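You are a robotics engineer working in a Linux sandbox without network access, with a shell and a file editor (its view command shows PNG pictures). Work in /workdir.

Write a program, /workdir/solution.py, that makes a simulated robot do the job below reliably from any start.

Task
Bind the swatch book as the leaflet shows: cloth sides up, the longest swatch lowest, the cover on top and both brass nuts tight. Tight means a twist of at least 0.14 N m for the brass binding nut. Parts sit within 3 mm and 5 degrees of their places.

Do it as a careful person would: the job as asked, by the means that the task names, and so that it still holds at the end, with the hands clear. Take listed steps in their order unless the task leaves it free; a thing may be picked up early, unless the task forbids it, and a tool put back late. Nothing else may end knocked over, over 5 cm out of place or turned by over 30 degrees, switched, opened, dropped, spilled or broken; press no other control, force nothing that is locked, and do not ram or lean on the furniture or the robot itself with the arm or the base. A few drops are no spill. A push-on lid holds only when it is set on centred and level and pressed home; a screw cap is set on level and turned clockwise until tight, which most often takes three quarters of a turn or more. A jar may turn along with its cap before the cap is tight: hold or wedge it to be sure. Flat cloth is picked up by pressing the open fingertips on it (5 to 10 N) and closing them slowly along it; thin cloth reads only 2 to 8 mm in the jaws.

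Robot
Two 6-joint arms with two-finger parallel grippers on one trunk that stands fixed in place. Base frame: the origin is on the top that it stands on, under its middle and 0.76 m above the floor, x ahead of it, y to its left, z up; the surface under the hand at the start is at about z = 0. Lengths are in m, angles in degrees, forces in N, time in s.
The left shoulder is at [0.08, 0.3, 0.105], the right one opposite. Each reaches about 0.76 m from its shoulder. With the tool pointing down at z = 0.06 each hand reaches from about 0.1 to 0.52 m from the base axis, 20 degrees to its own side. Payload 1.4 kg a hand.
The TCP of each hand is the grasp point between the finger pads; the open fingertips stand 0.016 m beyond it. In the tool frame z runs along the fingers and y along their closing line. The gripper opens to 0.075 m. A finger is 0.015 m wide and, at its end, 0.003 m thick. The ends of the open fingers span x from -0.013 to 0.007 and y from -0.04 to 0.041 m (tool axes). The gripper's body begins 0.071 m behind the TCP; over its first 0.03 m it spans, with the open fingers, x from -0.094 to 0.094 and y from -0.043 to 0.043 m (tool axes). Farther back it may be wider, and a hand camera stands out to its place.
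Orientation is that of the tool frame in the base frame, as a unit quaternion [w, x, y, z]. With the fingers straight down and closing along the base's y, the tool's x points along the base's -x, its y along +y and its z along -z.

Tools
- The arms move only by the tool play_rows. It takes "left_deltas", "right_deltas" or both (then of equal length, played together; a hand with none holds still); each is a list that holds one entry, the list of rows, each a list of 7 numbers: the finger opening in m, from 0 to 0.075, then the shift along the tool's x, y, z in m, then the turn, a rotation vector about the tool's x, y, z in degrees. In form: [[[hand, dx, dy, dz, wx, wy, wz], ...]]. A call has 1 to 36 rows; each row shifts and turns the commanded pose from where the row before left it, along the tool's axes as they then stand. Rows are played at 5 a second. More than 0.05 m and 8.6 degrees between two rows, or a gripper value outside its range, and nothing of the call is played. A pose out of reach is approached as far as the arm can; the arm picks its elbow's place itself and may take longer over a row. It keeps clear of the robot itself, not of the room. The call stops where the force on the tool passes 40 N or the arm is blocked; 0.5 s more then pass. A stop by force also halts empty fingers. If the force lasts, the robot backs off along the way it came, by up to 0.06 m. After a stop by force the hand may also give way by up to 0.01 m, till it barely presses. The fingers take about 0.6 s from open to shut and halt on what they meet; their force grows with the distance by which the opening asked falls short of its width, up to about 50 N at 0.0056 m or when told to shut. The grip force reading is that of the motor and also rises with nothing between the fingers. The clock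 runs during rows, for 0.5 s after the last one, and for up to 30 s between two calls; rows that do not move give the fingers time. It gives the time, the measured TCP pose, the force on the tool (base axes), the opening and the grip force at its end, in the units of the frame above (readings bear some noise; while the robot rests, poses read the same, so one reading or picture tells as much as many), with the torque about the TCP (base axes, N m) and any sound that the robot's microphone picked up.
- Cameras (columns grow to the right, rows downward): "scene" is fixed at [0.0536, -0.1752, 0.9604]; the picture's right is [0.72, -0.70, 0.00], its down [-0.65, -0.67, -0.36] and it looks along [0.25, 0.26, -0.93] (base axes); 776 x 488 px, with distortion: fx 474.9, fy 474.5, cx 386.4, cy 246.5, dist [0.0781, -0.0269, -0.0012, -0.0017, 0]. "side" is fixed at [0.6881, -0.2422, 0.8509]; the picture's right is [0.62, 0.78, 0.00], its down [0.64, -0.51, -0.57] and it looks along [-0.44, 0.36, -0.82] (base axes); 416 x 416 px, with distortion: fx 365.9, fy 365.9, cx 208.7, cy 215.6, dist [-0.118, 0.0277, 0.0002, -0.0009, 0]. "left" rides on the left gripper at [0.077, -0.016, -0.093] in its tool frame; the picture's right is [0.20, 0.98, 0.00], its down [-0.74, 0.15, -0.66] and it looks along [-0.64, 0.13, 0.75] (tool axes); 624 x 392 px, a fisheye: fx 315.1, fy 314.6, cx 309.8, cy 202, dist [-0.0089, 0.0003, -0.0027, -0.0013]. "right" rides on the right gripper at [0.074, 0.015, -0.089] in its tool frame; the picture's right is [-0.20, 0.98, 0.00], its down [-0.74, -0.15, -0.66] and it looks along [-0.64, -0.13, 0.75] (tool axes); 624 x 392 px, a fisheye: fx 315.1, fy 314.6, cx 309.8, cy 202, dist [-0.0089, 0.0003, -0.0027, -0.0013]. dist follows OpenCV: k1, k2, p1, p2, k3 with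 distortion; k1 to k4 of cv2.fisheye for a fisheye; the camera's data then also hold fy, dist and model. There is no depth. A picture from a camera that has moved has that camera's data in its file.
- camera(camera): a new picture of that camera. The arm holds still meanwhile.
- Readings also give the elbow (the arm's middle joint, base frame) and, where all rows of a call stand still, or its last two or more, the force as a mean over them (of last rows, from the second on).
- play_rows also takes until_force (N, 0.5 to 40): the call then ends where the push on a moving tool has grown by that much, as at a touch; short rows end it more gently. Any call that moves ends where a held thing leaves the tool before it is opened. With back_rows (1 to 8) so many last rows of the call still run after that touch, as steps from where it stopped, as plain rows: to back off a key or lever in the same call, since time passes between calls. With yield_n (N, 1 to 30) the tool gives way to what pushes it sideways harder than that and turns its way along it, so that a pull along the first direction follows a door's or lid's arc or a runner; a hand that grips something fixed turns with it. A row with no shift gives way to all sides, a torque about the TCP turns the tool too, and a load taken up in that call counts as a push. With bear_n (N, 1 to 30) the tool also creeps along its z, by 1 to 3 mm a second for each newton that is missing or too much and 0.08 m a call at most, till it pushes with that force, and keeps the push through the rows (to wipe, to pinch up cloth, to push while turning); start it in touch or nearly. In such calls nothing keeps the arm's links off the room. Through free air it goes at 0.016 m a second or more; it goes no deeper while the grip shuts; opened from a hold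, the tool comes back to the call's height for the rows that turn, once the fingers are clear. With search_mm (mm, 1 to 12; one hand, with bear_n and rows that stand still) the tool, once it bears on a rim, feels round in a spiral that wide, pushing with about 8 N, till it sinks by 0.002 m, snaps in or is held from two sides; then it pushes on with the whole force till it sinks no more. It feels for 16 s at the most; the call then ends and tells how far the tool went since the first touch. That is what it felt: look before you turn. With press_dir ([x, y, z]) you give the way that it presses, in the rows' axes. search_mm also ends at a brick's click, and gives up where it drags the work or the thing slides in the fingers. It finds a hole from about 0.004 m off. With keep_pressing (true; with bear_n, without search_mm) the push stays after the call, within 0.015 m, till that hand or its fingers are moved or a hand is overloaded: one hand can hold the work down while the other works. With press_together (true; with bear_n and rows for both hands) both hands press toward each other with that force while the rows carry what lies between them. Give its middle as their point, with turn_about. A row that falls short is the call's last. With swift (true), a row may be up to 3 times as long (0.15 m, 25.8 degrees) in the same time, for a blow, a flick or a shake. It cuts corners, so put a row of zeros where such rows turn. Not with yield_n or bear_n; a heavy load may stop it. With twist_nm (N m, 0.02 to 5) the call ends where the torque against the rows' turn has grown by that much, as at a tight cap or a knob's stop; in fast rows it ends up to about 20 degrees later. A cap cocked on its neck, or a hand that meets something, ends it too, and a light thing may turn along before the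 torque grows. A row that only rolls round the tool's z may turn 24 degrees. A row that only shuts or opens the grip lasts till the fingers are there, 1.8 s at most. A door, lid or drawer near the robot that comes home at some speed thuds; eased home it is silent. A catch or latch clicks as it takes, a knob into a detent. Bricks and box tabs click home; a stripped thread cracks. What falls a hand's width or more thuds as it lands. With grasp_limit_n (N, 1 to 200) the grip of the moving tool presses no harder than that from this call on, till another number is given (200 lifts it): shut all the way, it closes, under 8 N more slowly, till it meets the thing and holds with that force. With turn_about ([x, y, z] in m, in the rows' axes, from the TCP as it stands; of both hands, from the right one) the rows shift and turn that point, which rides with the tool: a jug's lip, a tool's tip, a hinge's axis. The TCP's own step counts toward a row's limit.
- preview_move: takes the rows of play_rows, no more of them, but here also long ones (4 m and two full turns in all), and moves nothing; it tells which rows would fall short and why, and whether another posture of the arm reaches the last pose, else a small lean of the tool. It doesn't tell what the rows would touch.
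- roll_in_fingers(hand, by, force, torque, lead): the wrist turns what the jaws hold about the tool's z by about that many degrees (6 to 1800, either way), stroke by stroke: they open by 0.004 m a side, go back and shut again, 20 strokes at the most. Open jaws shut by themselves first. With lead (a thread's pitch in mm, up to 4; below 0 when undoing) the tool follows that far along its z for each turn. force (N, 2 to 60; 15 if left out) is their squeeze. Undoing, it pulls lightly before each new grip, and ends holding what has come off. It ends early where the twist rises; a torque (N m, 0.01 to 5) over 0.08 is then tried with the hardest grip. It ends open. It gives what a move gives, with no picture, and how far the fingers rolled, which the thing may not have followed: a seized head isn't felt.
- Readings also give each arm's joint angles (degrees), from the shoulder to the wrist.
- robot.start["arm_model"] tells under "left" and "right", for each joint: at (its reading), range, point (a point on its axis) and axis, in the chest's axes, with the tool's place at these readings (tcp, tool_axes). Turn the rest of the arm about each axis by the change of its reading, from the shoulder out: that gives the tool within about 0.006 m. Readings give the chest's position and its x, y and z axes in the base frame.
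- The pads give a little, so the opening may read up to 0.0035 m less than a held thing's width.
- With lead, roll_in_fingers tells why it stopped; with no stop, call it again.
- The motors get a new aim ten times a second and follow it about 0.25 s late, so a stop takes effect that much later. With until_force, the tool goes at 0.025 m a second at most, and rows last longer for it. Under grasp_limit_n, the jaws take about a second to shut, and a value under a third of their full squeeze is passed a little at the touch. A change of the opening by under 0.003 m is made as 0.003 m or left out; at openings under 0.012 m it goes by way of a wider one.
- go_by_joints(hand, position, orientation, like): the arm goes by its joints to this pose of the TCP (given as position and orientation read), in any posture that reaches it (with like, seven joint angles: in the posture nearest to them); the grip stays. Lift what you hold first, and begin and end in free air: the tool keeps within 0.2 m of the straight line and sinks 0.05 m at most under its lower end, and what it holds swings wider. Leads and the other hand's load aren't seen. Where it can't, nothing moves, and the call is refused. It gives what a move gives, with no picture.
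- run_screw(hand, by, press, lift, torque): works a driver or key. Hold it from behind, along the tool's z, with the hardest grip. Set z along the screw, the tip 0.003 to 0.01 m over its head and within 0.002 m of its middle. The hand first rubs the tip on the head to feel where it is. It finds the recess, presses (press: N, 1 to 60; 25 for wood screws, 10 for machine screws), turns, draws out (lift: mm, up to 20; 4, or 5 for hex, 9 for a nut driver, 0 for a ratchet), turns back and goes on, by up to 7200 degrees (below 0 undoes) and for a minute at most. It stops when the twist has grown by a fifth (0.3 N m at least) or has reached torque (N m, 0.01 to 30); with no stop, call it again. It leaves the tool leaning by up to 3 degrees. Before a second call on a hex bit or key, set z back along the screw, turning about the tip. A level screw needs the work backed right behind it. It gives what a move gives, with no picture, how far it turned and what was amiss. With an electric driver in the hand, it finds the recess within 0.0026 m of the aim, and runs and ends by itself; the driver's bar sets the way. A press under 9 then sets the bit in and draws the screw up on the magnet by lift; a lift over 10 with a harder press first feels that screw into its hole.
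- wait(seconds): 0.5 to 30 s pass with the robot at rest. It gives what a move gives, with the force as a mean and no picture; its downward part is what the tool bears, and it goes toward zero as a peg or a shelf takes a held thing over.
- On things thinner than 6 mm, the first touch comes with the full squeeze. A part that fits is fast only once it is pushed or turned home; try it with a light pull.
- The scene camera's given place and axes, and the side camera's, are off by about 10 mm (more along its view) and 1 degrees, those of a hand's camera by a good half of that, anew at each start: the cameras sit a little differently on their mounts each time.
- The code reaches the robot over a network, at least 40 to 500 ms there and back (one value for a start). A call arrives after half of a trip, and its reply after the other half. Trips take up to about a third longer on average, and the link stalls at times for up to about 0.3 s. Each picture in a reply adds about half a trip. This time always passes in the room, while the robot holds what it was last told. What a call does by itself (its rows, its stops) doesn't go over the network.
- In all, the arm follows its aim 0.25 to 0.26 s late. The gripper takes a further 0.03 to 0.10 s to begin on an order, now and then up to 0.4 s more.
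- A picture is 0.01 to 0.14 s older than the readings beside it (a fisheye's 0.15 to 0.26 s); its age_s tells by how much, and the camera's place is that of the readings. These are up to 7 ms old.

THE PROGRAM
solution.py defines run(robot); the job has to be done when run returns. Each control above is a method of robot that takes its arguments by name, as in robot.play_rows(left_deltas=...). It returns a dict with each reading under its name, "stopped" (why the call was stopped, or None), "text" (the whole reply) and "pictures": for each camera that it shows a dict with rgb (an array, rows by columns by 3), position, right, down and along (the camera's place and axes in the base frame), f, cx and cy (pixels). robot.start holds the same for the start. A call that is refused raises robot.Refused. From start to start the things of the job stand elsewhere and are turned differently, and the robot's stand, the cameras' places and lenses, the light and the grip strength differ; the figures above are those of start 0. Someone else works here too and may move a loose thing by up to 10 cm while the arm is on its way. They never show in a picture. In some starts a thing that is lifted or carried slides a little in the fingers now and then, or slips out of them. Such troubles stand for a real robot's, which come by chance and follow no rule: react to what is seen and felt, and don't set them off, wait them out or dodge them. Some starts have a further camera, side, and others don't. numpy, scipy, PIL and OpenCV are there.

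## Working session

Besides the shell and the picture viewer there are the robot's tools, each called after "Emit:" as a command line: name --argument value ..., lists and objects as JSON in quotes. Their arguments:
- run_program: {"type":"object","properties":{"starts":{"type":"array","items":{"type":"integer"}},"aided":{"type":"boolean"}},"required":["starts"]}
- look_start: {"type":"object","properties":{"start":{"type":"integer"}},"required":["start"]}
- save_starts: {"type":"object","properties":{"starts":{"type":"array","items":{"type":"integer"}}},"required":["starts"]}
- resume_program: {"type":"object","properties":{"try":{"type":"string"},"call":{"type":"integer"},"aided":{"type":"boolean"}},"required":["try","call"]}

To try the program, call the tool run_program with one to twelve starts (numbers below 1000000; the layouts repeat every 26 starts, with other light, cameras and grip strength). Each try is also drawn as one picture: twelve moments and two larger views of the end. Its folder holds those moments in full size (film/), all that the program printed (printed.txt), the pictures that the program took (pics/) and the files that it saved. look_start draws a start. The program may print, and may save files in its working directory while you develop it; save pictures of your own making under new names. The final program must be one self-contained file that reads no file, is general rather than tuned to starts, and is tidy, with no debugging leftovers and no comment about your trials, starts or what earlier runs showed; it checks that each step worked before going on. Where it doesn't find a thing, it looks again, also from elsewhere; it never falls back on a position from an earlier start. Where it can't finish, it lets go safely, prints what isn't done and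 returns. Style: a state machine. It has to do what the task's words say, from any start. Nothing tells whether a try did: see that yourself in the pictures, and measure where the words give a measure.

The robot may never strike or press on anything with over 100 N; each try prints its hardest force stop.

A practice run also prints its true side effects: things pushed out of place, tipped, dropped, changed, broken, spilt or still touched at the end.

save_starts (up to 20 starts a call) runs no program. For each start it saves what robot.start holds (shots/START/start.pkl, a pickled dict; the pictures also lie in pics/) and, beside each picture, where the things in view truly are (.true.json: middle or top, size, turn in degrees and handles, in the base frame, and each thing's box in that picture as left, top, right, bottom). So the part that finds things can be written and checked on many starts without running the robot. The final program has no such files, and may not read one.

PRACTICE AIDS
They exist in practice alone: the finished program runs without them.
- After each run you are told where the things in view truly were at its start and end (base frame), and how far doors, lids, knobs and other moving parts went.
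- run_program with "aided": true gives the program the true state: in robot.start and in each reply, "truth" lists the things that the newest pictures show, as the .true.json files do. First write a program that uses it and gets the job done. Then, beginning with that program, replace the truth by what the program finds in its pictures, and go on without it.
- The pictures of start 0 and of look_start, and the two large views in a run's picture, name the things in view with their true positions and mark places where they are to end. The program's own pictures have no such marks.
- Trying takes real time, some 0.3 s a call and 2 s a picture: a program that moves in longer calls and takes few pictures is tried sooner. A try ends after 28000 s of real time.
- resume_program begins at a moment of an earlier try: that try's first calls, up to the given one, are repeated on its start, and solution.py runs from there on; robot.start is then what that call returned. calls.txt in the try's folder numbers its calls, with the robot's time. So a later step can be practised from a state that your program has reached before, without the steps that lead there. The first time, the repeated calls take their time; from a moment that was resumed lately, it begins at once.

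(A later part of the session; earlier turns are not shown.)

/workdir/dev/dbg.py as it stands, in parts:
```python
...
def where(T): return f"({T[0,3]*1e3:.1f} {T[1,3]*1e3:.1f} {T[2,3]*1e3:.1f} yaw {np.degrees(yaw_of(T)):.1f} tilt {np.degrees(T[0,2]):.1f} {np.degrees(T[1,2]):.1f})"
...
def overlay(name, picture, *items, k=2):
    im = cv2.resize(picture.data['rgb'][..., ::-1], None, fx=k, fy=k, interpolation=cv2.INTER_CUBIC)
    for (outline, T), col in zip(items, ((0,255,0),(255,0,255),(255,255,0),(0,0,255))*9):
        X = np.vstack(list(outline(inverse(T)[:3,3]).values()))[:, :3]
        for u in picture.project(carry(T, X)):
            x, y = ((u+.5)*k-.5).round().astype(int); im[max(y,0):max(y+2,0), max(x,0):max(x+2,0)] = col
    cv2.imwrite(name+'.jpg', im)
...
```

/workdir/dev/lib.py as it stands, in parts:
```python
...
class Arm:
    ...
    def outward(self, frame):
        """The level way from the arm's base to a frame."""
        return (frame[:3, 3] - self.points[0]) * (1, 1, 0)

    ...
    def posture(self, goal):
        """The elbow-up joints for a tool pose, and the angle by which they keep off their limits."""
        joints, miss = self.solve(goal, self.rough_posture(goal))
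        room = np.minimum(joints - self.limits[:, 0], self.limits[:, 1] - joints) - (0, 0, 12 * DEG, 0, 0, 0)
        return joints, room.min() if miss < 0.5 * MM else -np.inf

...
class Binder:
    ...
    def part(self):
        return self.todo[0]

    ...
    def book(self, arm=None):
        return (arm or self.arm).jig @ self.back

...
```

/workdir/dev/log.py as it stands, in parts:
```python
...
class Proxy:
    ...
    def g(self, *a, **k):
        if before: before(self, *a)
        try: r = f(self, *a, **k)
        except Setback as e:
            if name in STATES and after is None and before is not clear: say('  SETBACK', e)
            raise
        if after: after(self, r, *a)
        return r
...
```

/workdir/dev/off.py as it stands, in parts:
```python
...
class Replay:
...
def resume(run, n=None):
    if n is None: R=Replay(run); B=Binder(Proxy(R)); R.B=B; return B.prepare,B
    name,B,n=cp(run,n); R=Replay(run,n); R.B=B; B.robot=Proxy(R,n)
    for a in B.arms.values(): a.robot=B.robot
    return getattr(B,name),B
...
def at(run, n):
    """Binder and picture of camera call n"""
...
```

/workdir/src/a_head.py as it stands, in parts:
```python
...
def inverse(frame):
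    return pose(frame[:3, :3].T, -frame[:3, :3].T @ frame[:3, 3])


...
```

```bash
cd /workdir; grep -n -B22 -A22 -m1 "SETBACK" runs/016_start30/log.txt | cut -c1-250
```

```text
52-    held  [0.6 0.1 -2.1 | -0.1 -0.3 -0.0] at [0.1 -49.1 55.9 | -0.2 0.2 0.1] spine:0/0 near:25/26 far:37/37 hole 0:4/4 hole 1:15/20 end:12/14 op 54.0 TRUE(230 68 72 yaw -90 tilt 0)
53-    book (281.8 106.8 0.0 yaw -90.3 tilt 0.0 0.0) back [-1.3 0.3 0.0 | 0.0 0.0 -0.0] inner:0/0 outer:33/33 |  | post 0:20/26 post 1:20/26 BACK(280 61 yaw -90)
54- 155.0 #160 thread [1] left
55-    held  [0.5 -0.0 -2.0 | -0.2 -0.3 0.0] at [0.2 -0.0 45.9 | -0.0 -0.1 -0.0] spine:0/0 near:24/26 far:36/37 hole 0:4/4 hole 1:11/20 end:14/14 op 54.0 TRUE(280 70 62 yaw -90 tilt 0)
56-    book (281.8 106.8 0.0 yaw -90.3 tilt 0.0 0.0) back [-1.3 0.3 0.0 | 0.0 0.0 -0.0] inner:0/0 outer:17/17 |  | post 0:0/0 post 1:0/0 BACK(280 61 yaw -90)
57-    settled [-0.2 -0.0 -0.9 | 0.0 -0.1 0.0] trim [-0.27  0.21 -0.34  0.14 -0.07 -0.39]
58-    held  [0.6 0.1 -2.2 | -0.1 -0.3 -0.0] at [0.2 0.8 35.6 | -0.1 -0.0 -0.1] spine:0/0 near:23/26 far:37/37 hole 0:4/4 hole 1:15/20 end:14/14 op 54.0 TRUE(281 70 52 yaw -90 tilt 0)
59- 160.7 #164 lay_down [1] left
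60- 165.3 #167 inspect [1] left
61-    book (281.7 107.0 0.0 yaw -90.3 tilt 0.0 0.0) back [-1.3 0.0 0.0 | 0.0 0.0 0.1] inner:0/0 outer:105/109 |  | post 0:31/32 post 1:27/32 BACK(280 61 yaw -90)
62-    flat False spine:17/18 near:15/47 far:40/47 hole 0:11/20 hole 1:5/20 end:11/14 [-0.0 0.5 0.2 | 0.1 -0.1 -0.2] TRUE(278 69 17 yaw -92 tilt 0)
63-    seen 86@(443,74,16,-116)
64- 168.0 #169 press [1] left
65- 176.8 #172 inspect [1] left
66-    book (281.7 106.6 0.0 yaw -90.3 tilt 0.0 0.0) back [0.0 -0.7 0.0 | 0.0 0.0 -0.1] inner:3/3 outer:107/111 |  | post 0:26/32 post 1:28/32 BACK(280 61 yaw -90)
67-    flat False spine:15/18 near:35/47 far:37/47 hole 0:7/20 hole 1:14/20 end:14/14 [-0.1 -0.5 0.1 | 0.0 0.1 -1.8] TRUE(278 69 17 yaw -92 tilt 0)
68-    seen 
69- 178.8 #174 press [1] left
70- 187.5 #177 inspect [1] left
71-    book (281.5 106.3 0.0 yaw -90.3 tilt 0.0 0.0) back [-0.8 -0.9 0.0 | 0.0 0.0 -0.1] inner:0/0 outer:107/107 |  | post 0:30/32 post 1:28/32 BACK(280 61 yaw -90)
72-    flat False spine:17/18 near:19/47 far:38/47 hole 0:8/20 hole 1:4/20 end:12/14 [-0.1 0.4 0.2 | 0.1 -0.0 -0.2] TRUE(278 69 17 yaw -92 tilt 0)
73-    seen 
74:  SETBACK it is not in its place
75- 189.3 #179 recover [1] left
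76-    seen 
77- 191.8 #182 choose [1] left
78-    plan left (418.9 382.4 17.0 yaw -84.7 tilt 0.0 0.0) S 0  over 0
79- 191.8 #183 approach [1] left
80-    seen 155@(420,381,15,-84)
81-  SETBACK it is not where it was seen
82- 196.2 #185 recover [1] left
83-    seen 
84- 198.6 #188 choose [1] left
85- 198.6 #188 survey [1] left
86-    seen 117@(394,-178,25,-111) 0@(473,-20,9,0)
87-    seen 
88-    seen 
89-    seen 
90-    seen 
91-    seen 98@(336,343,13,-84)
92-    seen 0@(379,179,9,-0)
93-    seen 
94-    seen 
95-    seen 
96-    seen 
```

```bash
cd /workdir && for s in 32 41 42; do echo == $s; grep -n -B5 -A3 -m2 "SETBACK the jig" runs/016_start$s/log.txt | cut -c1-220 | head -24; done
```

```text
== 32
1-   0.0 #0 prepare [0] left
2-   0.0 #0 locate_jig [0] left
3:  SETBACK the jig is not where it seemed to be
4-  25.4 #9 recover [0] left
5-  28.1 #11 locate_jig [0] left
6:  SETBACK the jig is not where it seemed to be
7-  50.2 #19 recover [0] left
8-  52.9 #21 locate_jig [0] left
9-  75.3 #29 survey [0] left
== 41
7-    seen 98@(407,382,11,-104) 132@(329,419,10,-105) 153@(496,388,12,-104)
8-    seen 166@(250,456,16,-104)
9-  33.5 #17 choose [0] left
10-    plan right (389.7 -68.8 17.0 yaw -93.2 tilt 0.0 0.0) R 15  over 0
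11-  33.5 #18 approach [0] left
12:  SETBACK the jig is not where it seemed to be
13-  41.2 #19 recover [0] right
14-    seen 
15-  43.0 #22 choose [0] right
16-    plan right (389.7 -68.8 17.0 yaw -93.2 tilt 0.0 0.0) R 15  over 0
17-  43.0 #23 approach [0] right
18:  SETBACK the jig is not where it seemed to be
19-  43.0 #23 recover [0] right
20-    seen 
21-  45.4 #26 choose [0] right
== 42
117-    flat True spine:18/18 near:37/37 far:37/37 hole 0:16/20 hole 1:16/20 end:8/14 [0.7 0.5 -0.4 | -0.1 0.1 -0.5] TRUE(281 185 29 yaw -90 tilt 0)
118-    DONE the swatch of 131 mm
119- 222.0 #134 choose [5] left
120-    plan right (368.1 -99.3 17.0 yaw -96.2 tilt 0.0 0.0) R 21  over 0
121- 222.0 #135 approach [5] left
122:  SETBACK the jig is not where it seemed to be
123- 229.5 #136 recover [5] right
124-    seen 
125- 231.6 #139 choose [5] right
126-    plan right (368.1 -99.3 17.0 yaw -96.2 tilt 0.0 0.0) R 21  over 0
127- 231.6 #140 approach [5] right
128:  SETBACK the jig is not where it seemed to be
129- 231.6 #140 recover [5] right
130-    seen 
131- 234.6 #143 choose [5] right
```

```bash
cd /workdir && cat > /tmp/a.py <<'E'
exec(open('/workdir/dev/off.py').read())
ims=[]
for n in (169,174):
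    B,p=at('016_start30',n); g=inverse(p.eye)@B.book()@B.part.seat
    overlay('/tmp/o',p,(B.part.outline,g),k=2); ims.append(cv2.imread('/tmp/o.jpg')[:, 250:1000])
cv2.imwrite('/workdir/v/a.png',np.hstack(ims))
R=Replay('016_start32'); ims=[cv2.imread(R.files[n]) for n in sorted(R.files)[:9]]; print(sorted(R.files)[:9])
cv2.imwrite('/workdir/v/b.png',np.vstack([np.hstack([cv2.resize(i,(500,314)) for i in ims[k:k+3]]) for k in (0,3,6)]))
E
python3 /tmp/a.py; sed -n 1,30p runs/016_start32/log.txt | cut -c1-200; sed -n 1,12p runs/016_start41/log.txt | cut -c1-200
```

```text
[3, 5, 7, 9, 13, 15, 17, 19, 23]
   0.0 #0 prepare [0] left
   0.0 #0 locate_jig [0] left
  SETBACK the jig is not where it seemed to be
  25.4 #9 recover [0] left
  28.1 #11 locate_jig [0] left
  SETBACK the jig is not where it seemed to be
  50.2 #19 recover [0] left
  52.9 #21 locate_jig [0] left
  75.3 #29 survey [0] left
    seen 140@(251,-91,14,-109) 107@(324,-130,17,-109) 118@(481,-176,18,-109) 173@(413,-125,16,-108)
    seen 85@(437,69,16,-85)
    seen 0@(139,98,4,-0) 0@(385,206,-1,0)
    seen 159@(172,332,21,-67) 130@(255,347,9,-67) 98@(340,365,4,-68) 153@(408,424,2,-67)
  91.4 #37 choose [0] left
    plan right (413.3 -125.3 17.0 yaw -108.4 tilt 0.0 0.0) R 8  over 0
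  91.4 #38 approach [0] left
    seen nan@(212,-128,15,-110) 109@(285,-170,13,-110) 119@(446,-223,15,-110) nan@(377,-167,12,-110) 88@(406,23,12,-86)
  SETBACK it is not where it was seen
 117.2 #47 recover [0] right
    seen 
 119.5 #50 choose [0] right
    plan right (376.6 -167.2 11.9 yaw -110.1 tilt -0.1 0.4) R 8  over 0
 119.5 #51 approach [0] right
    seen 140@(212,-129,14,-110) 175@(376,-168,11,-110)
    measure (353.6 -218.1 2.7 yaw -110.1 tilt 0.0 0.0) spine:18/18 near:40/50 far:43/50 hole 0:19/20 hole 1:13/20 end:8/14 TRUE(370 -210 15 yaw -109 tilt 0)
    plan right (371.0 -170.7 4.7 yaw -110.1 tilt 0.0 0.0) R 8  over 0
 122.1 #54 grasp [0] right
    measure (351.3 -219.5 6.4 yaw -109.9 tilt 0.1 0.5) spine:18/18 near:38/42 far:46/47 hole 0:10/20 hole 1:20/20 end:0/0 TRUE(370 -210 15 yaw -109 tilt 0)
 130.3 #59 line_up [0] right
    held  [0.3 0.0 2.1 | -0.6 -0.0 0.2] at [273.3 95.3 75.2 | -0.8 -0.6 -18.8] spine:17/18 near:23/28 far:36/38 hole 0:17/20 hole 1:17/20 end:0/0 op 54.3 TRUE(367 -209 98 yaw -109 tilt 0)
   0.0 #0 prepare [0] left
   0.0 #0 locate_jig [0] left
  18.1 #7 survey [0] left
    seen 143@(221,-79,22,-92) 109@(305,-99,20,-92) 119@(471,-99,21,-92) 172@(390,-69,21,-93)
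    seen 0@(210,35,16,-0)
    seen 86@(396,169,10,-60) 0@(387,262,9,0)
    seen 98@(407,382,11,-104) 132@(329,419,10,-105) 153@(496,388,12,-104)
    seen 166@(250,456,16,-104)
  33.5 #17 choose [0] left
    plan right (389.7 -68.8 17.0 yaw -93.2 tilt 0.0 0.0) R 15  over 0
  33.5 #18 approach [0] left
  SETBACK the jig is not where it seemed to be
```

View /workdir/v/a.png

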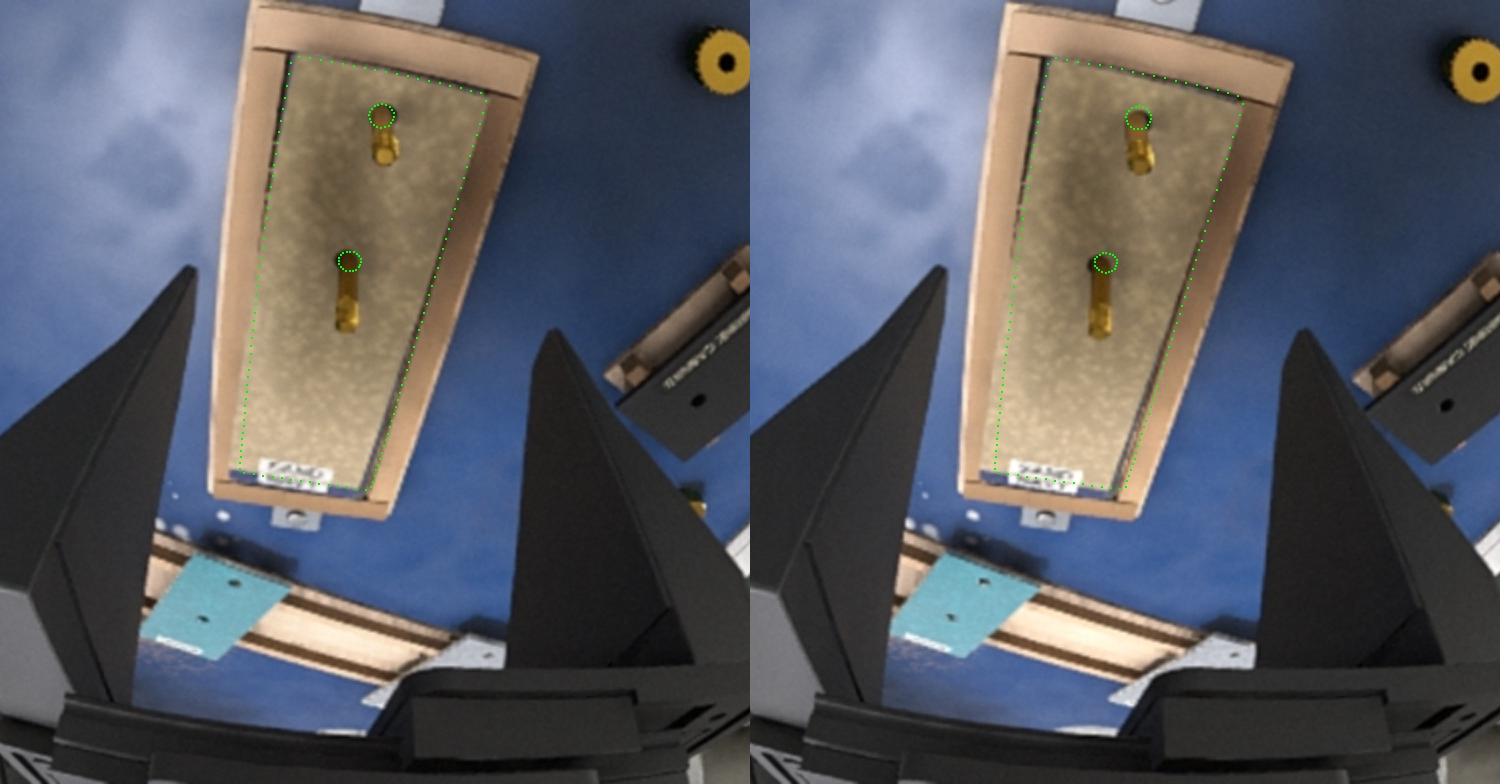

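View /workdir/v/b.png

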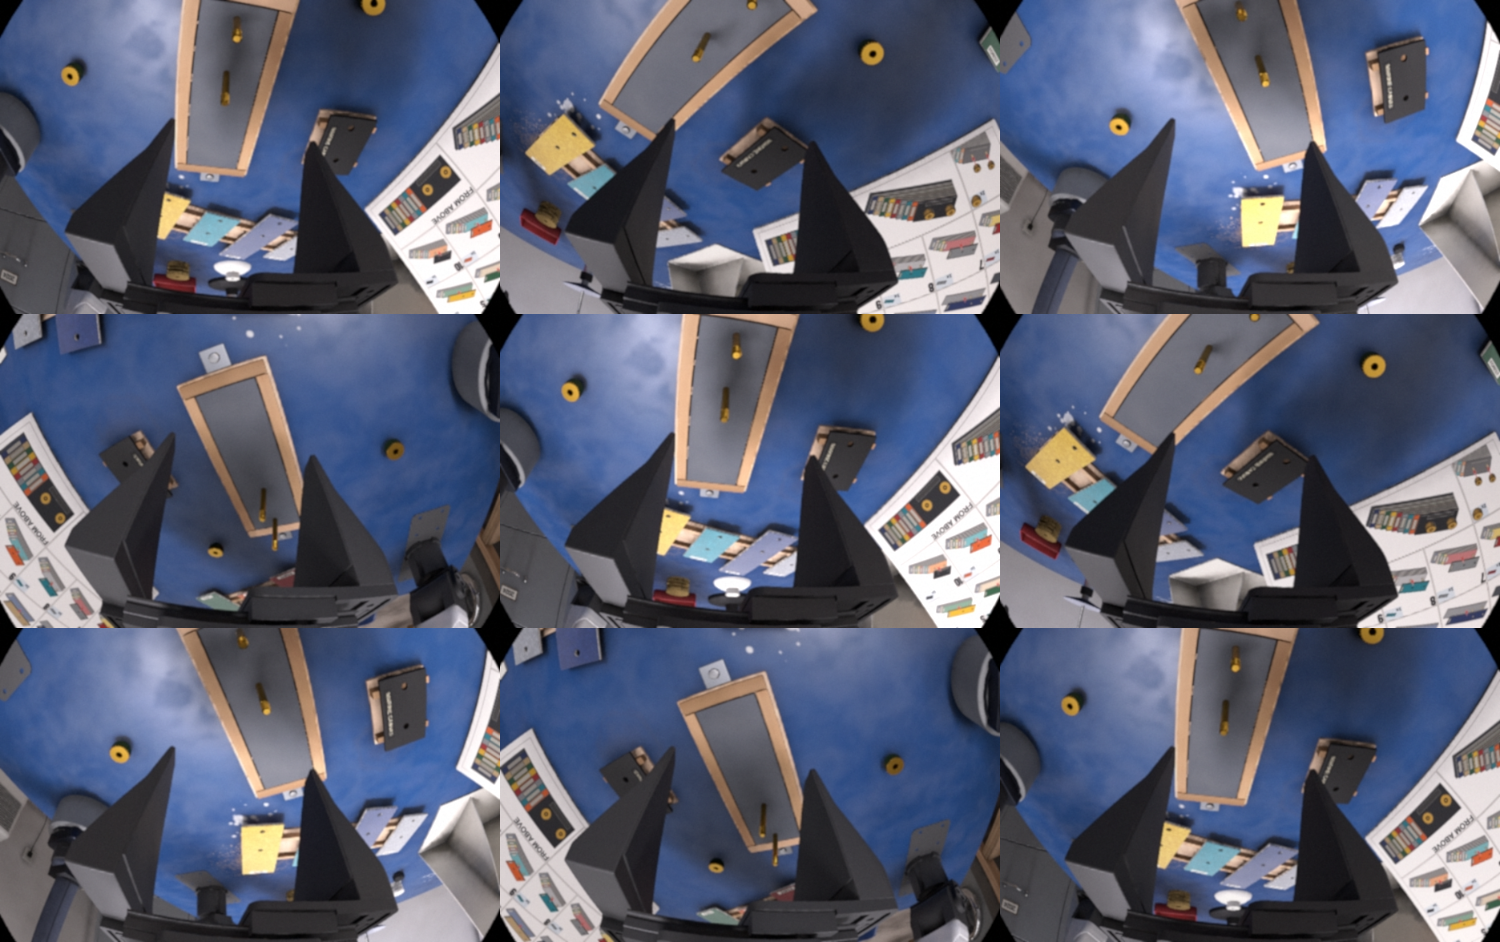

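```bash
cd /workdir && cat > /tmp/a.py <<'E'
exec(open('/workdir/dev/off.py').read())
import re
state,B=resume('016_start50',45)
print(state.__name__, len(B.done))
R=B.robot.r
_c=Binder.is_clear
def c(B,arm,*g):
    r=_c(B,arm,*g); t=R.R[R.i-1][3]['text']; q=np.degrees(arm.posture(g[2] if len(g)>2 else g[-1])[0])
    print(arm.side,r,'r %.0f j6 %.0f'%(np.linalg.norm(arm.outward(g[-2]))*1e3,q[5]),where(g[-2]),re.sub(r'left hand would fall short: |the arm would meet the ','',t)[:110]); return r
Binder.is_clear=c
try: state()
except Setback as e: print(e)
E
grep -n "choose\|plan\|SETB" runs/016_start50/log.txt | head -8; python3 /tmp/a.py | cut -c1-230 | head -64
```

```text
8:  33.1 #15 choose [0] left
9:    plan left (254.0 -70.7 17.0 yaw -91.5 tilt 0.0 0.0) S 15  over 0
13:    plan left (250.4 -70.2 17.1 yaw -91.4 tilt 0.0 0.0) S 8  over 0
30:  70.6 #40 choose [1] left
31:    plan left (147.4 383.2 17.0 yaw -77.7 tilt 0.0 0.0) S -21 via stopover over 0
35:  SETBACK no arm can take it from where it lies
38: 102.2 #158 choose [1] left
39:  SETBACK no arm can take it from where it lies
choose 1
   0.0 #40 choose [1] left
left False r 105 j6 -75 (157.1 339.2 26.0 yaw 102.3 tilt 0.0 0.0) row 3, 4, 5, 6 (row 3: robot's body; short by 0.012 m and 0.0 degrees; no clear posture reaches the last pose 
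left False r 105 j6 60 (157.1 339.2 26.0 yaw -77.7 tilt 0.0 0.0) row 7, 8, 9 (row 7: robot's body; short by 0.034 m and 1.0 degrees; no clear posture reaches the last pose fro
left False r 104 j6 -63 (157.5 337.1 25.8 yaw 102.3 tilt -1.7 7.8) row 3, 4, 5 (row 3: robot's body; short by 0.038 m and 0.0 degrees; no clear posture reaches the last pose fro
left False r 105 j6 50 (156.6 341.4 25.8 yaw -77.7 tilt 1.7 -7.8) row 6, 7, 8 (row 6: robot's body; short by 0.033 m and 1.0 degrees; no clear posture reaches the last pose fro
left False r 104 j6 -54 (157.9 335.2 25.5 yaw 102.3 tilt -3.2 14.5) row 3, 4, 5 (row 3: robot's body; short by 0.031 m and 0.0 degrees; no clear posture reaches the last pose fro
left False r 106 j6 43 (156.2 343.3 25.5 yaw -77.7 tilt 3.2 -14.5) row 5, 6, 7 (row 5: robot's body; short by 0.027 m and 0.0 degrees; no clear posture reaches the last pose fro
left False r 104 j6 -47 (158.3 333.6 24.9 yaw 102.3 tilt -4.4 20.1) row 3, 4, 5 (row 3: robot's body; short by 0.026 m and 0.0 degrees; no clear posture reaches the last pose fro
left False r 106 j6 38 (155.8 344.8 24.9 yaw -77.7 tilt 4.4 -20.1) row 5, 6, 7 (row 5: robot's body; short by 0.021 m and 0.0 degrees; no clear posture reaches the last pose fro
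left False r 105 j6 -75 (157.1 339.2 26.0 yaw 102.3 tilt 0.0 0.0) row 3, 4, 5, 6 (row 3: robot's body; short by 0.012 m and 0.0 degrees; no clear posture reaches the last pose 
left False r 105 j6 60 (157.1 339.2 26.0 yaw -77.7 tilt 0.0 0.0) row 7, 8, 9 (row 7: robot's body; short by 0.034 m and 1.0 degrees; no clear posture reaches the last pose fro
left False r 104 j6 71 (157.5 337.1 25.8 yaw -77.7 tilt -1.7 7.8) row 8, 9, 10 (row 8: robot's body; short by 0.036 m and 1.0 degrees; no clear posture reaches the last pose fr
left False r 104 j6 -63 (157.5 337.1 25.8 yaw 102.3 tilt -1.7 7.8) row 3, 4, 5 (row 3: robot's body; short by 0.038 m and 0.0 degrees; no clear posture reaches the last pose fro
left False r 105 j6 50 (156.6 341.4 25.8 yaw -77.7 tilt 1.7 -7.8) row 6, 7, 8 (row 6: robot's body; short by 0.033 m and 1.0 degrees; no clear posture reaches the last pose fro
left False r 104 j6 83 (157.9 335.2 25.5 yaw -77.7 tilt -3.2 14.5) row 8, 9, 10 (row 8: robot's body; short by 0.038 m and 1.0 degrees; no clear posture reaches the last pose fr
left False r 104 j6 -54 (157.9 335.2 25.5 yaw 102.3 tilt -3.2 14.5) row 3, 4, 5 (row 3: robot's body; short by 0.031 m and 0.0 degrees; no clear posture reaches the last pose fro
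left False r 106 j6 43 (156.2 343.3 25.5 yaw -77.7 tilt 3.2 -14.5) row 5, 6, 7 (row 5: robot's body; short by 0.027 m and 0.0 degrees; no clear posture reaches the last pose fro
left False r 123 j6 -103 (146.4 388.1 26.0 yaw 102.3 tilt 0.0 0.0) row 3, 4, 5 (row 3: robot's body; short by 0.027 m and 0.0 degrees; no clear posture reaches the last pose fro
left False r 123 j6 43 (146.4 388.1 26.0 yaw -77.7 tilt 0.0 0.0) row 8 (row 8: robot's body; short by 0.026 m and 0.0 degrees; another posture of the arm reaches the last pose
left False r 108 j6 -53 (167.8 290.4 26.0 yaw 102.3 tilt 0.0 0.0) row 4, 5, 6 (row 4: robot's body; short by 0.043 m and 1.0 degrees; another posture of the arm reaches the las
left False r 108 j6 84 (167.8 290.4 26.0 yaw -77.7 tilt 0.0 0.0) row 6, 7, 8 (row 6: robot's body; short by 0.024 m and 0.0 degrees; no clear posture reaches the last pose fro
left False r 114 j6 -92 (150.6 368.5 29.0 yaw 102.3 tilt 0.0 0.0) row 3, 4, 5 (row 3: robot's body; short by 0.031 m and 0.0 degrees; no clear posture reaches the last pose fro
left False r 114 j6 49 (150.6 368.5 29.0 yaw -77.7 tilt 0.0 0.0) row 7, 8, 9 (row 7: robot's body; short by 0.034 m and 0.0 degrees; another posture of the arm reaches the las
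left False r 104 j6 -61 (163.5 309.9 29.0 yaw 102.3 tilt 0.0 0.0) row 4, 5, 6 (row 4: robot's body; short by 0.042 m and 1.0 degrees; no clear posture reaches the last pose fro
left False r 104 j6 73 (163.5 309.9 29.0 yaw -77.7 tilt 0.0 0.0) row 6, 7, 8 (row 6: robot's body; short by 0.026 m and 0.0 degrees; no clear posture reaches the last pose fro
left False r 104 j6 -47 (158.3 333.6 24.9 yaw 102.3 tilt -4.4 20.1) row 3, 4, 5 (row 3: robot's body; short by 0.026 m and 0.0 degrees; no clear posture reaches the last pose fro
left False r 106 j6 38 (155.8 344.8 24.9 yaw -77.7 tilt 4.4 -20.1) row 5, 6, 7 (row 5: robot's body; short by 0.021 m and 0.0 degrees; no clear posture reaches the last pose fro
left False r 122 j6 50 (146.8 385.9 25.8 yaw -77.7 tilt -1.7 7.8) row 8, 9, 10 (row 8: robot's body; short by 0.039 m and 1.0 degrees; another posture of the arm reaches the la
left False r 122 j6 -89 (146.8 385.9 25.8 yaw 102.3 tilt -1.7 7.8) row 3, 4, 5 (row 3: robot's body; short by 0.028 m and 0.0 degrees; no clear posture reaches the last pose fro
left False r 125 j6 37 (145.9 390.3 25.8 yaw -77.7 tilt 1.7 -7.8) row 8 (row 8: robot's body; short by 0.032 m and 0.0 degrees; another posture of the arm reaches the last pose
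left False r 109 j6 98 (168.2 288.2 25.8 yaw -77.7 tilt -1.7 7.8) row 7, 8, 9 (row 7: robot's body; short by 0.022 m and 0.0 degrees; no clear posture reaches the last pose fro
left False r 109 j6 -45 (168.2 288.2 25.8 yaw 102.3 tilt -1.7 7.8) row 4, 5, 6 (row 4: robot's body; short by 0.036 m and 0.0 degrees; another posture of the arm reaches the las
left False r 108 j6 71 (167.3 292.6 25.8 yaw -77.7 tilt 1.7 -7.8) row 6, 7, 8 (row 6: robot's body; short by 0.025 m and 0.0 degrees; no clear posture reaches the last pose fro
left False r 113 j6 58 (151.1 366.4 28.8 yaw -77.7 tilt -1.7 7.8) row 8, 9, 10 (row 8: robot's body; short by 0.042 m and 1.0 degrees; another posture of the arm reaches the la
left False r 113 j6 -78 (151.1 366.4 28.8 yaw 102.3 tilt -1.7 7.8) row 3, 4, 5 (row 3: robot's body; short by 0.028 m and 0.0 degrees; no clear posture reaches the last pose fro
left False r 115 j6 42 (150.2 370.7 28.8 yaw -77.7 tilt 1.7 -7.8) row 8 (row 8: robot's body; short by 0.028 m and 0.0 degrees; another posture of the arm reaches the last pose
left False r 104 j6 87 (164.0 307.8 28.8 yaw -77.7 tilt -1.7 7.8) row 7, 8, 9 (row 7: robot's body; short by 0.027 m and 0.0 degrees; no clear posture reaches the last pose fro
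left False r 104 j6 -51 (164.0 307.8 28.8 yaw 102.3 tilt -1.7 7.8) row 4, 5, 6 (row 4: robot's body; short by 0.03 m and 0.0 degrees; another posture of the arm reaches the last
left False r 104 j6 61 (163.0 312.1 28.8 yaw -77.7 tilt 1.7 -7.8) row 6, 7, 8 (row 6: robot's body; short by 0.024 m and 0.0 degrees; no clear posture reaches the last pose fro
left False r 121 j6 58 (147.3 384.0 25.5 yaw -77.7 tilt -3.2 14.5) row 9, 10, 11 (row 9: robot's body; short by 0.045 m and 2.0 degrees; another posture of the arm reaches the l
left False r 121 j6 -77 (147.3 384.0 25.5 yaw 102.3 tilt -3.2 14.5) row 3, 4, 5 (row 3: robot's body; short by 0.029 m and 0.0 degrees; no clear posture reaches the last pose fro
left False r 126 j6 33 (145.5 392.1 25.5 yaw -77.7 tilt 3.2 -14.5) row 7, 8 (row 7: robot's body; short by 0.033 m and 0.0 degrees; another posture of the arm reaches the last p
left False r 110 j6 111 (168.6 286.4 25.5 yaw -77.7 tilt -3.2 14.5) row 7, 8, 9 (row 7: robot's body; short by 0.02 m and 0.0 degrees; no clear posture reaches the last pose from
left False r 110 j6 -39 (168.6 286.4 25.5 yaw 102.3 tilt -3.2 14.5) row 4, 5, 6 (row 4: robot's body; short by 0.03 m and 0.0 degrees; another posture of the arm reaches the last
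left False r 107 j6 61 (166.9 294.4 25.5 yaw -77.7 tilt 3.2 -14.5) row 5, 6, 7 (row 5: robot's body; short by 0.028 m and 0.0 degrees; no clear posture reaches the last pose fro
left False r 112 j6 67 (151.5 364.5 28.5 yaw -77.7 tilt -3.2 14.5) row 8, 9, 10 (row 8: robot's body; short by 0.047 m and 2.0 degrees; another posture of the arm reaches the la
left False r 112 j6 -67 (151.5 364.5 28.5 yaw 102.3 tilt -3.2 14.5) row 3, 4, 5 (row 3: robot's body; short by 0.026 m and 0.0 degrees; no clear posture reaches the last pose fro
left False r 116 j6 36 (149.8 372.6 28.5 yaw -77.7 tilt 3.2 -14.5) row 6 (row 6: robot's body; short by 0.036 m and 0.0 degrees; another posture of the arm reaches the last pose
left False r 105 j6 100 (164.4 305.9 28.5 yaw -77.7 tilt -3.2 14.5) row 7, 8, 9 (row 7: robot's body; short by 0.027 m and 0.0 degrees; no clear posture reaches the last pose fro
left False r 105 j6 -44 (164.4 305.9 28.5 yaw 102.3 tilt -3.2 14.5) row 4, 5, 6 (row 4: robot's body; short by 0.027 m and 0.0 degrees; another posture of the arm reaches the las
left False r 104 j6 53 (162.6 314.0 28.5 yaw -77.7 tilt 3.2 -14.5) row 5, 6, 7 (row 5: robot's body; short by 0.024 m and 0.0 degrees; no clear posture reaches the last pose fro
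left False r 120 j6 -68 (147.6 382.5 24.9 yaw 102.3 tilt -4.4 20.1) row 3, 4, 5 (row 3: robot's body; short by 0.029 m and 0.0 degrees; no clear posture reaches the last pose fro
left False r 127 j6 29 (145.1 393.7 24.9 yaw -77.7 tilt 4.4 -20.1) row 6 (row 6: robot's body; short by 0.037 m and 0.0 degrees; another posture of the arm reaches the last pose
left True r 110 j6 -34 (169.0 284.8 24.9 yaw 102.3 tilt -4.4 20.1) every row is in reach
left True r 191 j6 -27 (165.0 140.0 15.5 yaw 89.7 tilt 0.0 0.0) every row is in reach
left True r 240 j6 -17 (164.7 84.3 91.9 yaw 89.7 tilt 0.1 20.5) every row is in reach
    plan left (147.4 383.2 17.0 yaw -77.7 tilt 0.0 0.0) S -21 via stopover over 0
```

```bash
cd /workdir && show(){ echo "== $1 $2"; grep -n -B$3 -A$4 -m1 "SETBACK.*$2" runs/016_start$1/log.txt | grep -v "  book\|settled" | cut -c1-235; }; show 32 "held thing" 6 12; show 32 "does not go" 44 3; show 34 "slid" 8 2
```

```text
== 32 held thing
153-    plan left (185.5 9.2 5.0 yaw 179.5 tilt 0.0 0.0) S 0  over 0
154- 377.9 #223 grasp [5] left
155-    measure (161.9 7.8 2.8 yaw 179.6 tilt 0.0 0.0) spine:18/18 near:34/34 far:33/34 hole 0:11/20 hole 1:16/20 end:13/14 TRUE(144 13 2 yaw -179 tilt 0)
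156- 385.7 #228 line_up [5] left
157-    held  [-1.4 -0.2 -3.2 | -0.2 -0.1 0.4] at [104.0 -112.6 47.6 | 0.0 -0.3 -89.7] spine:16/18 near:19/21 far:22/26 hole 0:9/20 hole 1:14/20 end:12/14 op 54.3 TRUE(144 10 79 yaw -179 tilt 0)
158-    ! 230 play_rows {} stopped in row 15 (left hand): the held thing left the tool; the commanded pose is now the measured one
159:  SETBACK the left arm was stopped: stopped in row 15 (left hand): the held thing left the tool; the commanded pose is now the measured one
160- 389.9 #230 recover [5] left
161-    seen 85@(431,30,21,-85) 121@(321,60,36,-122)
162- 392.0 #233 choose [5] left
163-    plan left (321.4 59.8 36.2 yaw -121.7 tilt 0.1 -0.4) S 0  over 0
164- 392.0 #234 approach [5] left
165-    seen 121@(321,59,36,-122) 85@(430,30,22,-86)
166-    measure (308.7 39.6 34.3 yaw -122.0 tilt 1.1 -0.4) spine:18/18 near:33/34 far:31/34 hole 0:10/20 hole 1:8/20 end:14/14 TRUE(290 44 33 yaw -121 tilt 0)
167-    plan left (320.9 59.1 36.2 yaw -122.0 tilt 1.1 -0.4) S 0  over 0
168- 394.3 #237 grasp [5] left
169-    measure (309.3 38.6 33.9 yaw -121.9 tilt 0.8 -0.7) spine:18/18 near:34/34 far:29/34 hole 0:8/20 hole 1:3/20 end:9/14 TRUE(290 44 33 yaw -121 tilt 0)
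170- 401.9 #242 line_up [5] left
171-    held  [1.0 1.0 -4.0 | 0.9 -0.2 -2.7] at [50.9 21.5 50.0 | -0.7 0.3 -34.2] spine:18/18 near:15/15 far:27/28 hole 0:7/20 hole 1:12/20 end:14/14 op 54.9 TRUE(289 44 82 yaw -124 tilt 0)
== 32 does not go
183-    DONE the swatch of 120 mm
184- 419.4 #258 choose [6] left
185-    plan right (285.3 -169.9 13.3 yaw -109.6 tilt 0.5 0.8) R 8  over 0
186- 419.4 #259 approach [6] left
187-    seen 109@(284,-182,4,-112) 86@(406,-0,8,-89)
188-    measure (276.4 -197.9 2.4 yaw -112.1 tilt 0.0 0.0) spine:18/18 near:30/31 far:31/31 hole 0:20/20 hole 1:11/20 end:13/14 TRUE(290 -182 15 yaw -109 tilt 0)
189-    plan right (283.0 -181.6 4.4 yaw -112.1 tilt 0.0 0.0) R 8  over 0
190- 431.8 #263 grasp [6] right
191-    measure (275.5 -197.9 2.9 yaw -112.3 tilt 0.0 0.0) spine:18/18 near:31/31 far:31/31 hole 0:16/20 hole 1:20/20 end:14/14 TRUE(290 -182 15 yaw -109 tilt 0)
192- 440.2 #268 line_up [6] right
193-    held  [-1.9 0.2 3.6 | 0.4 -0.0 -0.1] at [283.2 5.3 52.1 | -0.4 -0.5 -19.3] spine:18/18 near:18/18 far:20/22 hole 0:7/20 hole 1:19/20 end:14/14 op 54.5 TRUE(285 -184 102 yaw -109 tilt 0)
194-    held  [-1.8 0.1 3.6 | 0.3 -0.2 -0.1] at [-30.0 -59.9 36.4 | -0.3 -0.5 0.1] spine:15/18 near:16/16 far:22/22 hole 0:12/20 hole 1:20/20 end:14/14 op 54.5 TRUE(219 125 69 yaw -89 tilt 2)
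196- 445.4 #272 thread [6] right
197-    held  [-1.7 0.2 3.8 | 0.1 -0.2 -0.0] at [0.4 -0.8 26.1 | -0.4 -0.0 0.0] spine:18/18 near:16/16 far:22/22 hole 0:8/20 hole 1:20/20 end:14/14 op 54.5 TRUE(283 97 60 yaw -89 tilt 1)
200-    held  [-1.7 0.2 4.0 | 0.1 0.4 -0.1] at [-0.3 -0.2 24.6 | 0.1 1.0 0.1] spine:18/18 near:16/17 far:22/22 hole 0:12/20 hole 1:20/20 end:14/14 op 54.5 TRUE(284 98 59 yaw -88 tilt 0)
201-    held  [-1.7 0.2 4.0 | 0.1 0.3 -0.1] at [0.7 0.8 24.5 | 0.5 1.3 -0.3] spine:18/18 near:15/17 far:22/22 hole 0:12/20 hole 1:19/20 end:14/14 op 54.5 TRUE(285 98 59 yaw -89 tilt 1)
202-    held  [-1.7 0.2 4.0 | 0.2 0.3 -0.1] at [0.6 0.9 28.6 | 0.5 0.4 0.0] spine:18/18 near:16/17 far:21/22 hole 0:10/20 hole 1:20/20 end:14/14 op 54.5 TRUE(285 97 63 yaw -89 tilt 1)
205-    held  [-1.7 0.2 4.1 | 0.1 0.6 -0.1] at [-0.3 -0.1 25.0 | 0.4 1.0 0.0] spine:18/18 near:16/18 far:21/22 hole 0:8/20 hole 1:20/20 end:14/14 op 54.5 TRUE(285 97 59 yaw -89 tilt 0)
206-    held  [-1.7 0.2 4.1 | 0.1 0.7 -0.1] at [0.5 0.9 25.0 | 0.2 0.9 -0.1] spine:18/18 near:16/18 far:20/22 hole 0:6/20 hole 1:20/20 end:14/14 op 54.5 TRUE(285 98 59 yaw -89 tilt 0)
207-    held  [-1.5 0.1 4.3 | 0.3 0.5 -0.3] at [-2.6 1.1 27.1 | -0.0 -0.1 -0.3] spine:18/18 near:14/18 far:17/21 hole 0:9/20 hole 1:20/20 end:14/14 op 54.5 TRUE(286 99 60 yaw -89 tilt 1)
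210-    held  [-1.7 0.2 4.1 | 0.1 0.9 -0.0] at [-2.4 0.9 24.9 | 0.3 1.1 0.3] spine:18/18 near:13/18 far:21/22 hole 0:8/20 hole 1:20/20 end:14/14 op 54.5 TRUE(286 100 59 yaw -89 tilt 0)
211-    held  [-1.7 0.1 4.2 | 0.0 0.8 -0.1] at [-2.0 0.8 25.0 | 0.3 1.0 0.1] spine:18/18 near:13/18 far:22/22 hole 0:7/20 hole 1:20/20 end:14/14 op 54.5 TRUE(285 99 59 yaw -89 tilt 0)
212-    held  [-1.7 0.2 4.2 | 0.0 0.9 -0.1] at [2.8 -0.6 24.8 | -0.4 -0.2 -0.0] spine:18/18 near:18/18 far:21/22 hole 0:15/20 hole 1:20/20 end:14/14 op 54.5 TRUE(283 95 59 yaw -89 tilt 1)
215-    held  [-1.8 0.2 4.1 | 0.0 0.9 -0.1] at [3.1 -0.5 24.4 | 0.2 0.4 0.2] spine:18/18 near:18/18 far:21/22 hole 0:13/20 hole 1:20/20 end:14/14 op 54.5 TRUE(283 95 59 yaw -88 tilt 1)
216-    held  [-1.8 0.2 4.1 | 0.1 0.9 -0.1] at [3.3 0.0 24.1 | 0.3 0.5 -0.2] spine:18/18 near:18/18 far:21/22 hole 0:10/20 hole 1:20/20 end:14/14 op 54.5 TRUE(284 95 59 yaw -89 tilt 1)
217-    held  [-1.8 0.2 4.1 | 0.0 0.9 -0.0] at [0.5 -0.5 25.8 | 0.0 0.1 -0.0] spine:18/18 near:18/18 far:21/22 hole 0:4/20 hole 1:20/20 end:14/14 op 54.5 TRUE(284 96 60 yaw -89 tilt 1)
220-    held  [-1.7 0.2 4.5 | -0.1 1.8 -0.0] at [0.1 -1.8 24.9 | 0.2 1.2 -0.1] spine:18/18 near:18/18 far:21/22 hole 0:11/20 hole 1:20/20 end:14/14 op 54.5 TRUE(284 97 59 yaw -89 tilt 0)
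221-    held  [-1.7 0.2 4.4 | -0.0 1.8 -0.0] at [0.9 -1.0 24.7 | 0.6 1.2 -0.2] spine:18/18 near:18/18 far:22/22 hole 0:11/20 hole 1:20/20 end:14/14 op 54.5 TRUE(284 97 59 yaw -89 tilt 1)
222-    held  [-1.7 0.2 4.5 | -0.1 1.8 -0.0] at [0.8 0.9 25.9 | -0.1 -0.1 -0.1] spine:18/18 near:18/18 far:22/22 hole 0:10/20 hole 1:20/20 end:14/14 op 54.5 TRUE(284 97 60 yaw -89 tilt 1)
225-    held  [-1.6 0.1 4.7 | -0.1 2.3 -0.0] at [-0.4 1.8 25.2 | 0.1 0.8 0.1] spine:18/18 near:14/18 far:22/22 hole 0:15/20 hole 1:19/20 end:14/14 op 54.5 TRUE(285 98 59 yaw -88 tilt 0)
226-    held  [-1.5 0.1 4.9 | -0.1 2.4 -0.0] at [0.0 2.2 25.3 | 0.0 1.3 -0.1] spine:18/18 near:14/17 far:21/22 hole 0:11/20 hole 1:20/20 end:14/14 op 54.5 TRUE(285 98 59 yaw -89 tilt 0)
227:  SETBACK it does not go onto the posts
228- 530.8 #338 recover [6] right
229- 532.3 #339 set_down [6] right
230-    held  [-1.7 0.2 4.6 | -0.0 2.6 0.0] at [2.7 0.3 47.6 | -0.6 0.2 -0.0] spine:15/18 near:18/18 far:22/22 hole 0:12/20 hole 1:20/20 end:14/14 op 54.5 TRUE(284 94 81 yaw -89 tilt 1)
== 34 slid
166- 334.5 #224 approach [6] left
167-    seen 109@(299,-153,16,-72)
168-    measure (305.0 -171.3 15.0 yaw -72.2 tilt 0.0 0.0) spine:18/18 near:31/31 far:31/31 hole 0:14/20 hole 1:2/20 end:14/14 TRUE(298 -164 15 yaw -71 tilt 0)
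169-    plan right (299.6 -154.6 17.0 yaw -72.2 tilt 0.0 0.0) R 8  over 0
170- 348.7 #228 grasp [6] right
171-    measure (305.6 -170.6 15.3 yaw -72.4 tilt 0.0 0.0) spine:18/18 near:31/31 far:31/31 hole 0:16/20 hole 1:4/20 end:14/14 TRUE(298 -164 15 yaw -71 tilt 0)
172- 356.8 #233 line_up [6] right
173-    held  [-0.9 -0.1 0.9 | 0.4 0.2 -0.3] at [263.9 8.4 52.5 | -0.0 0.4 18.6] spine:17/18 near:12/16 far:20/22 hole 0:15/20 hole 1:4/20 end:14/14 op 54.4 TRUE(296 -165 90 yaw -71 tilt 0)
174:  SETBACK it has slid too far in the fingers
175- 356.8 #234 recover [6] right
176- 358.0 #235 set_down [6] right
```

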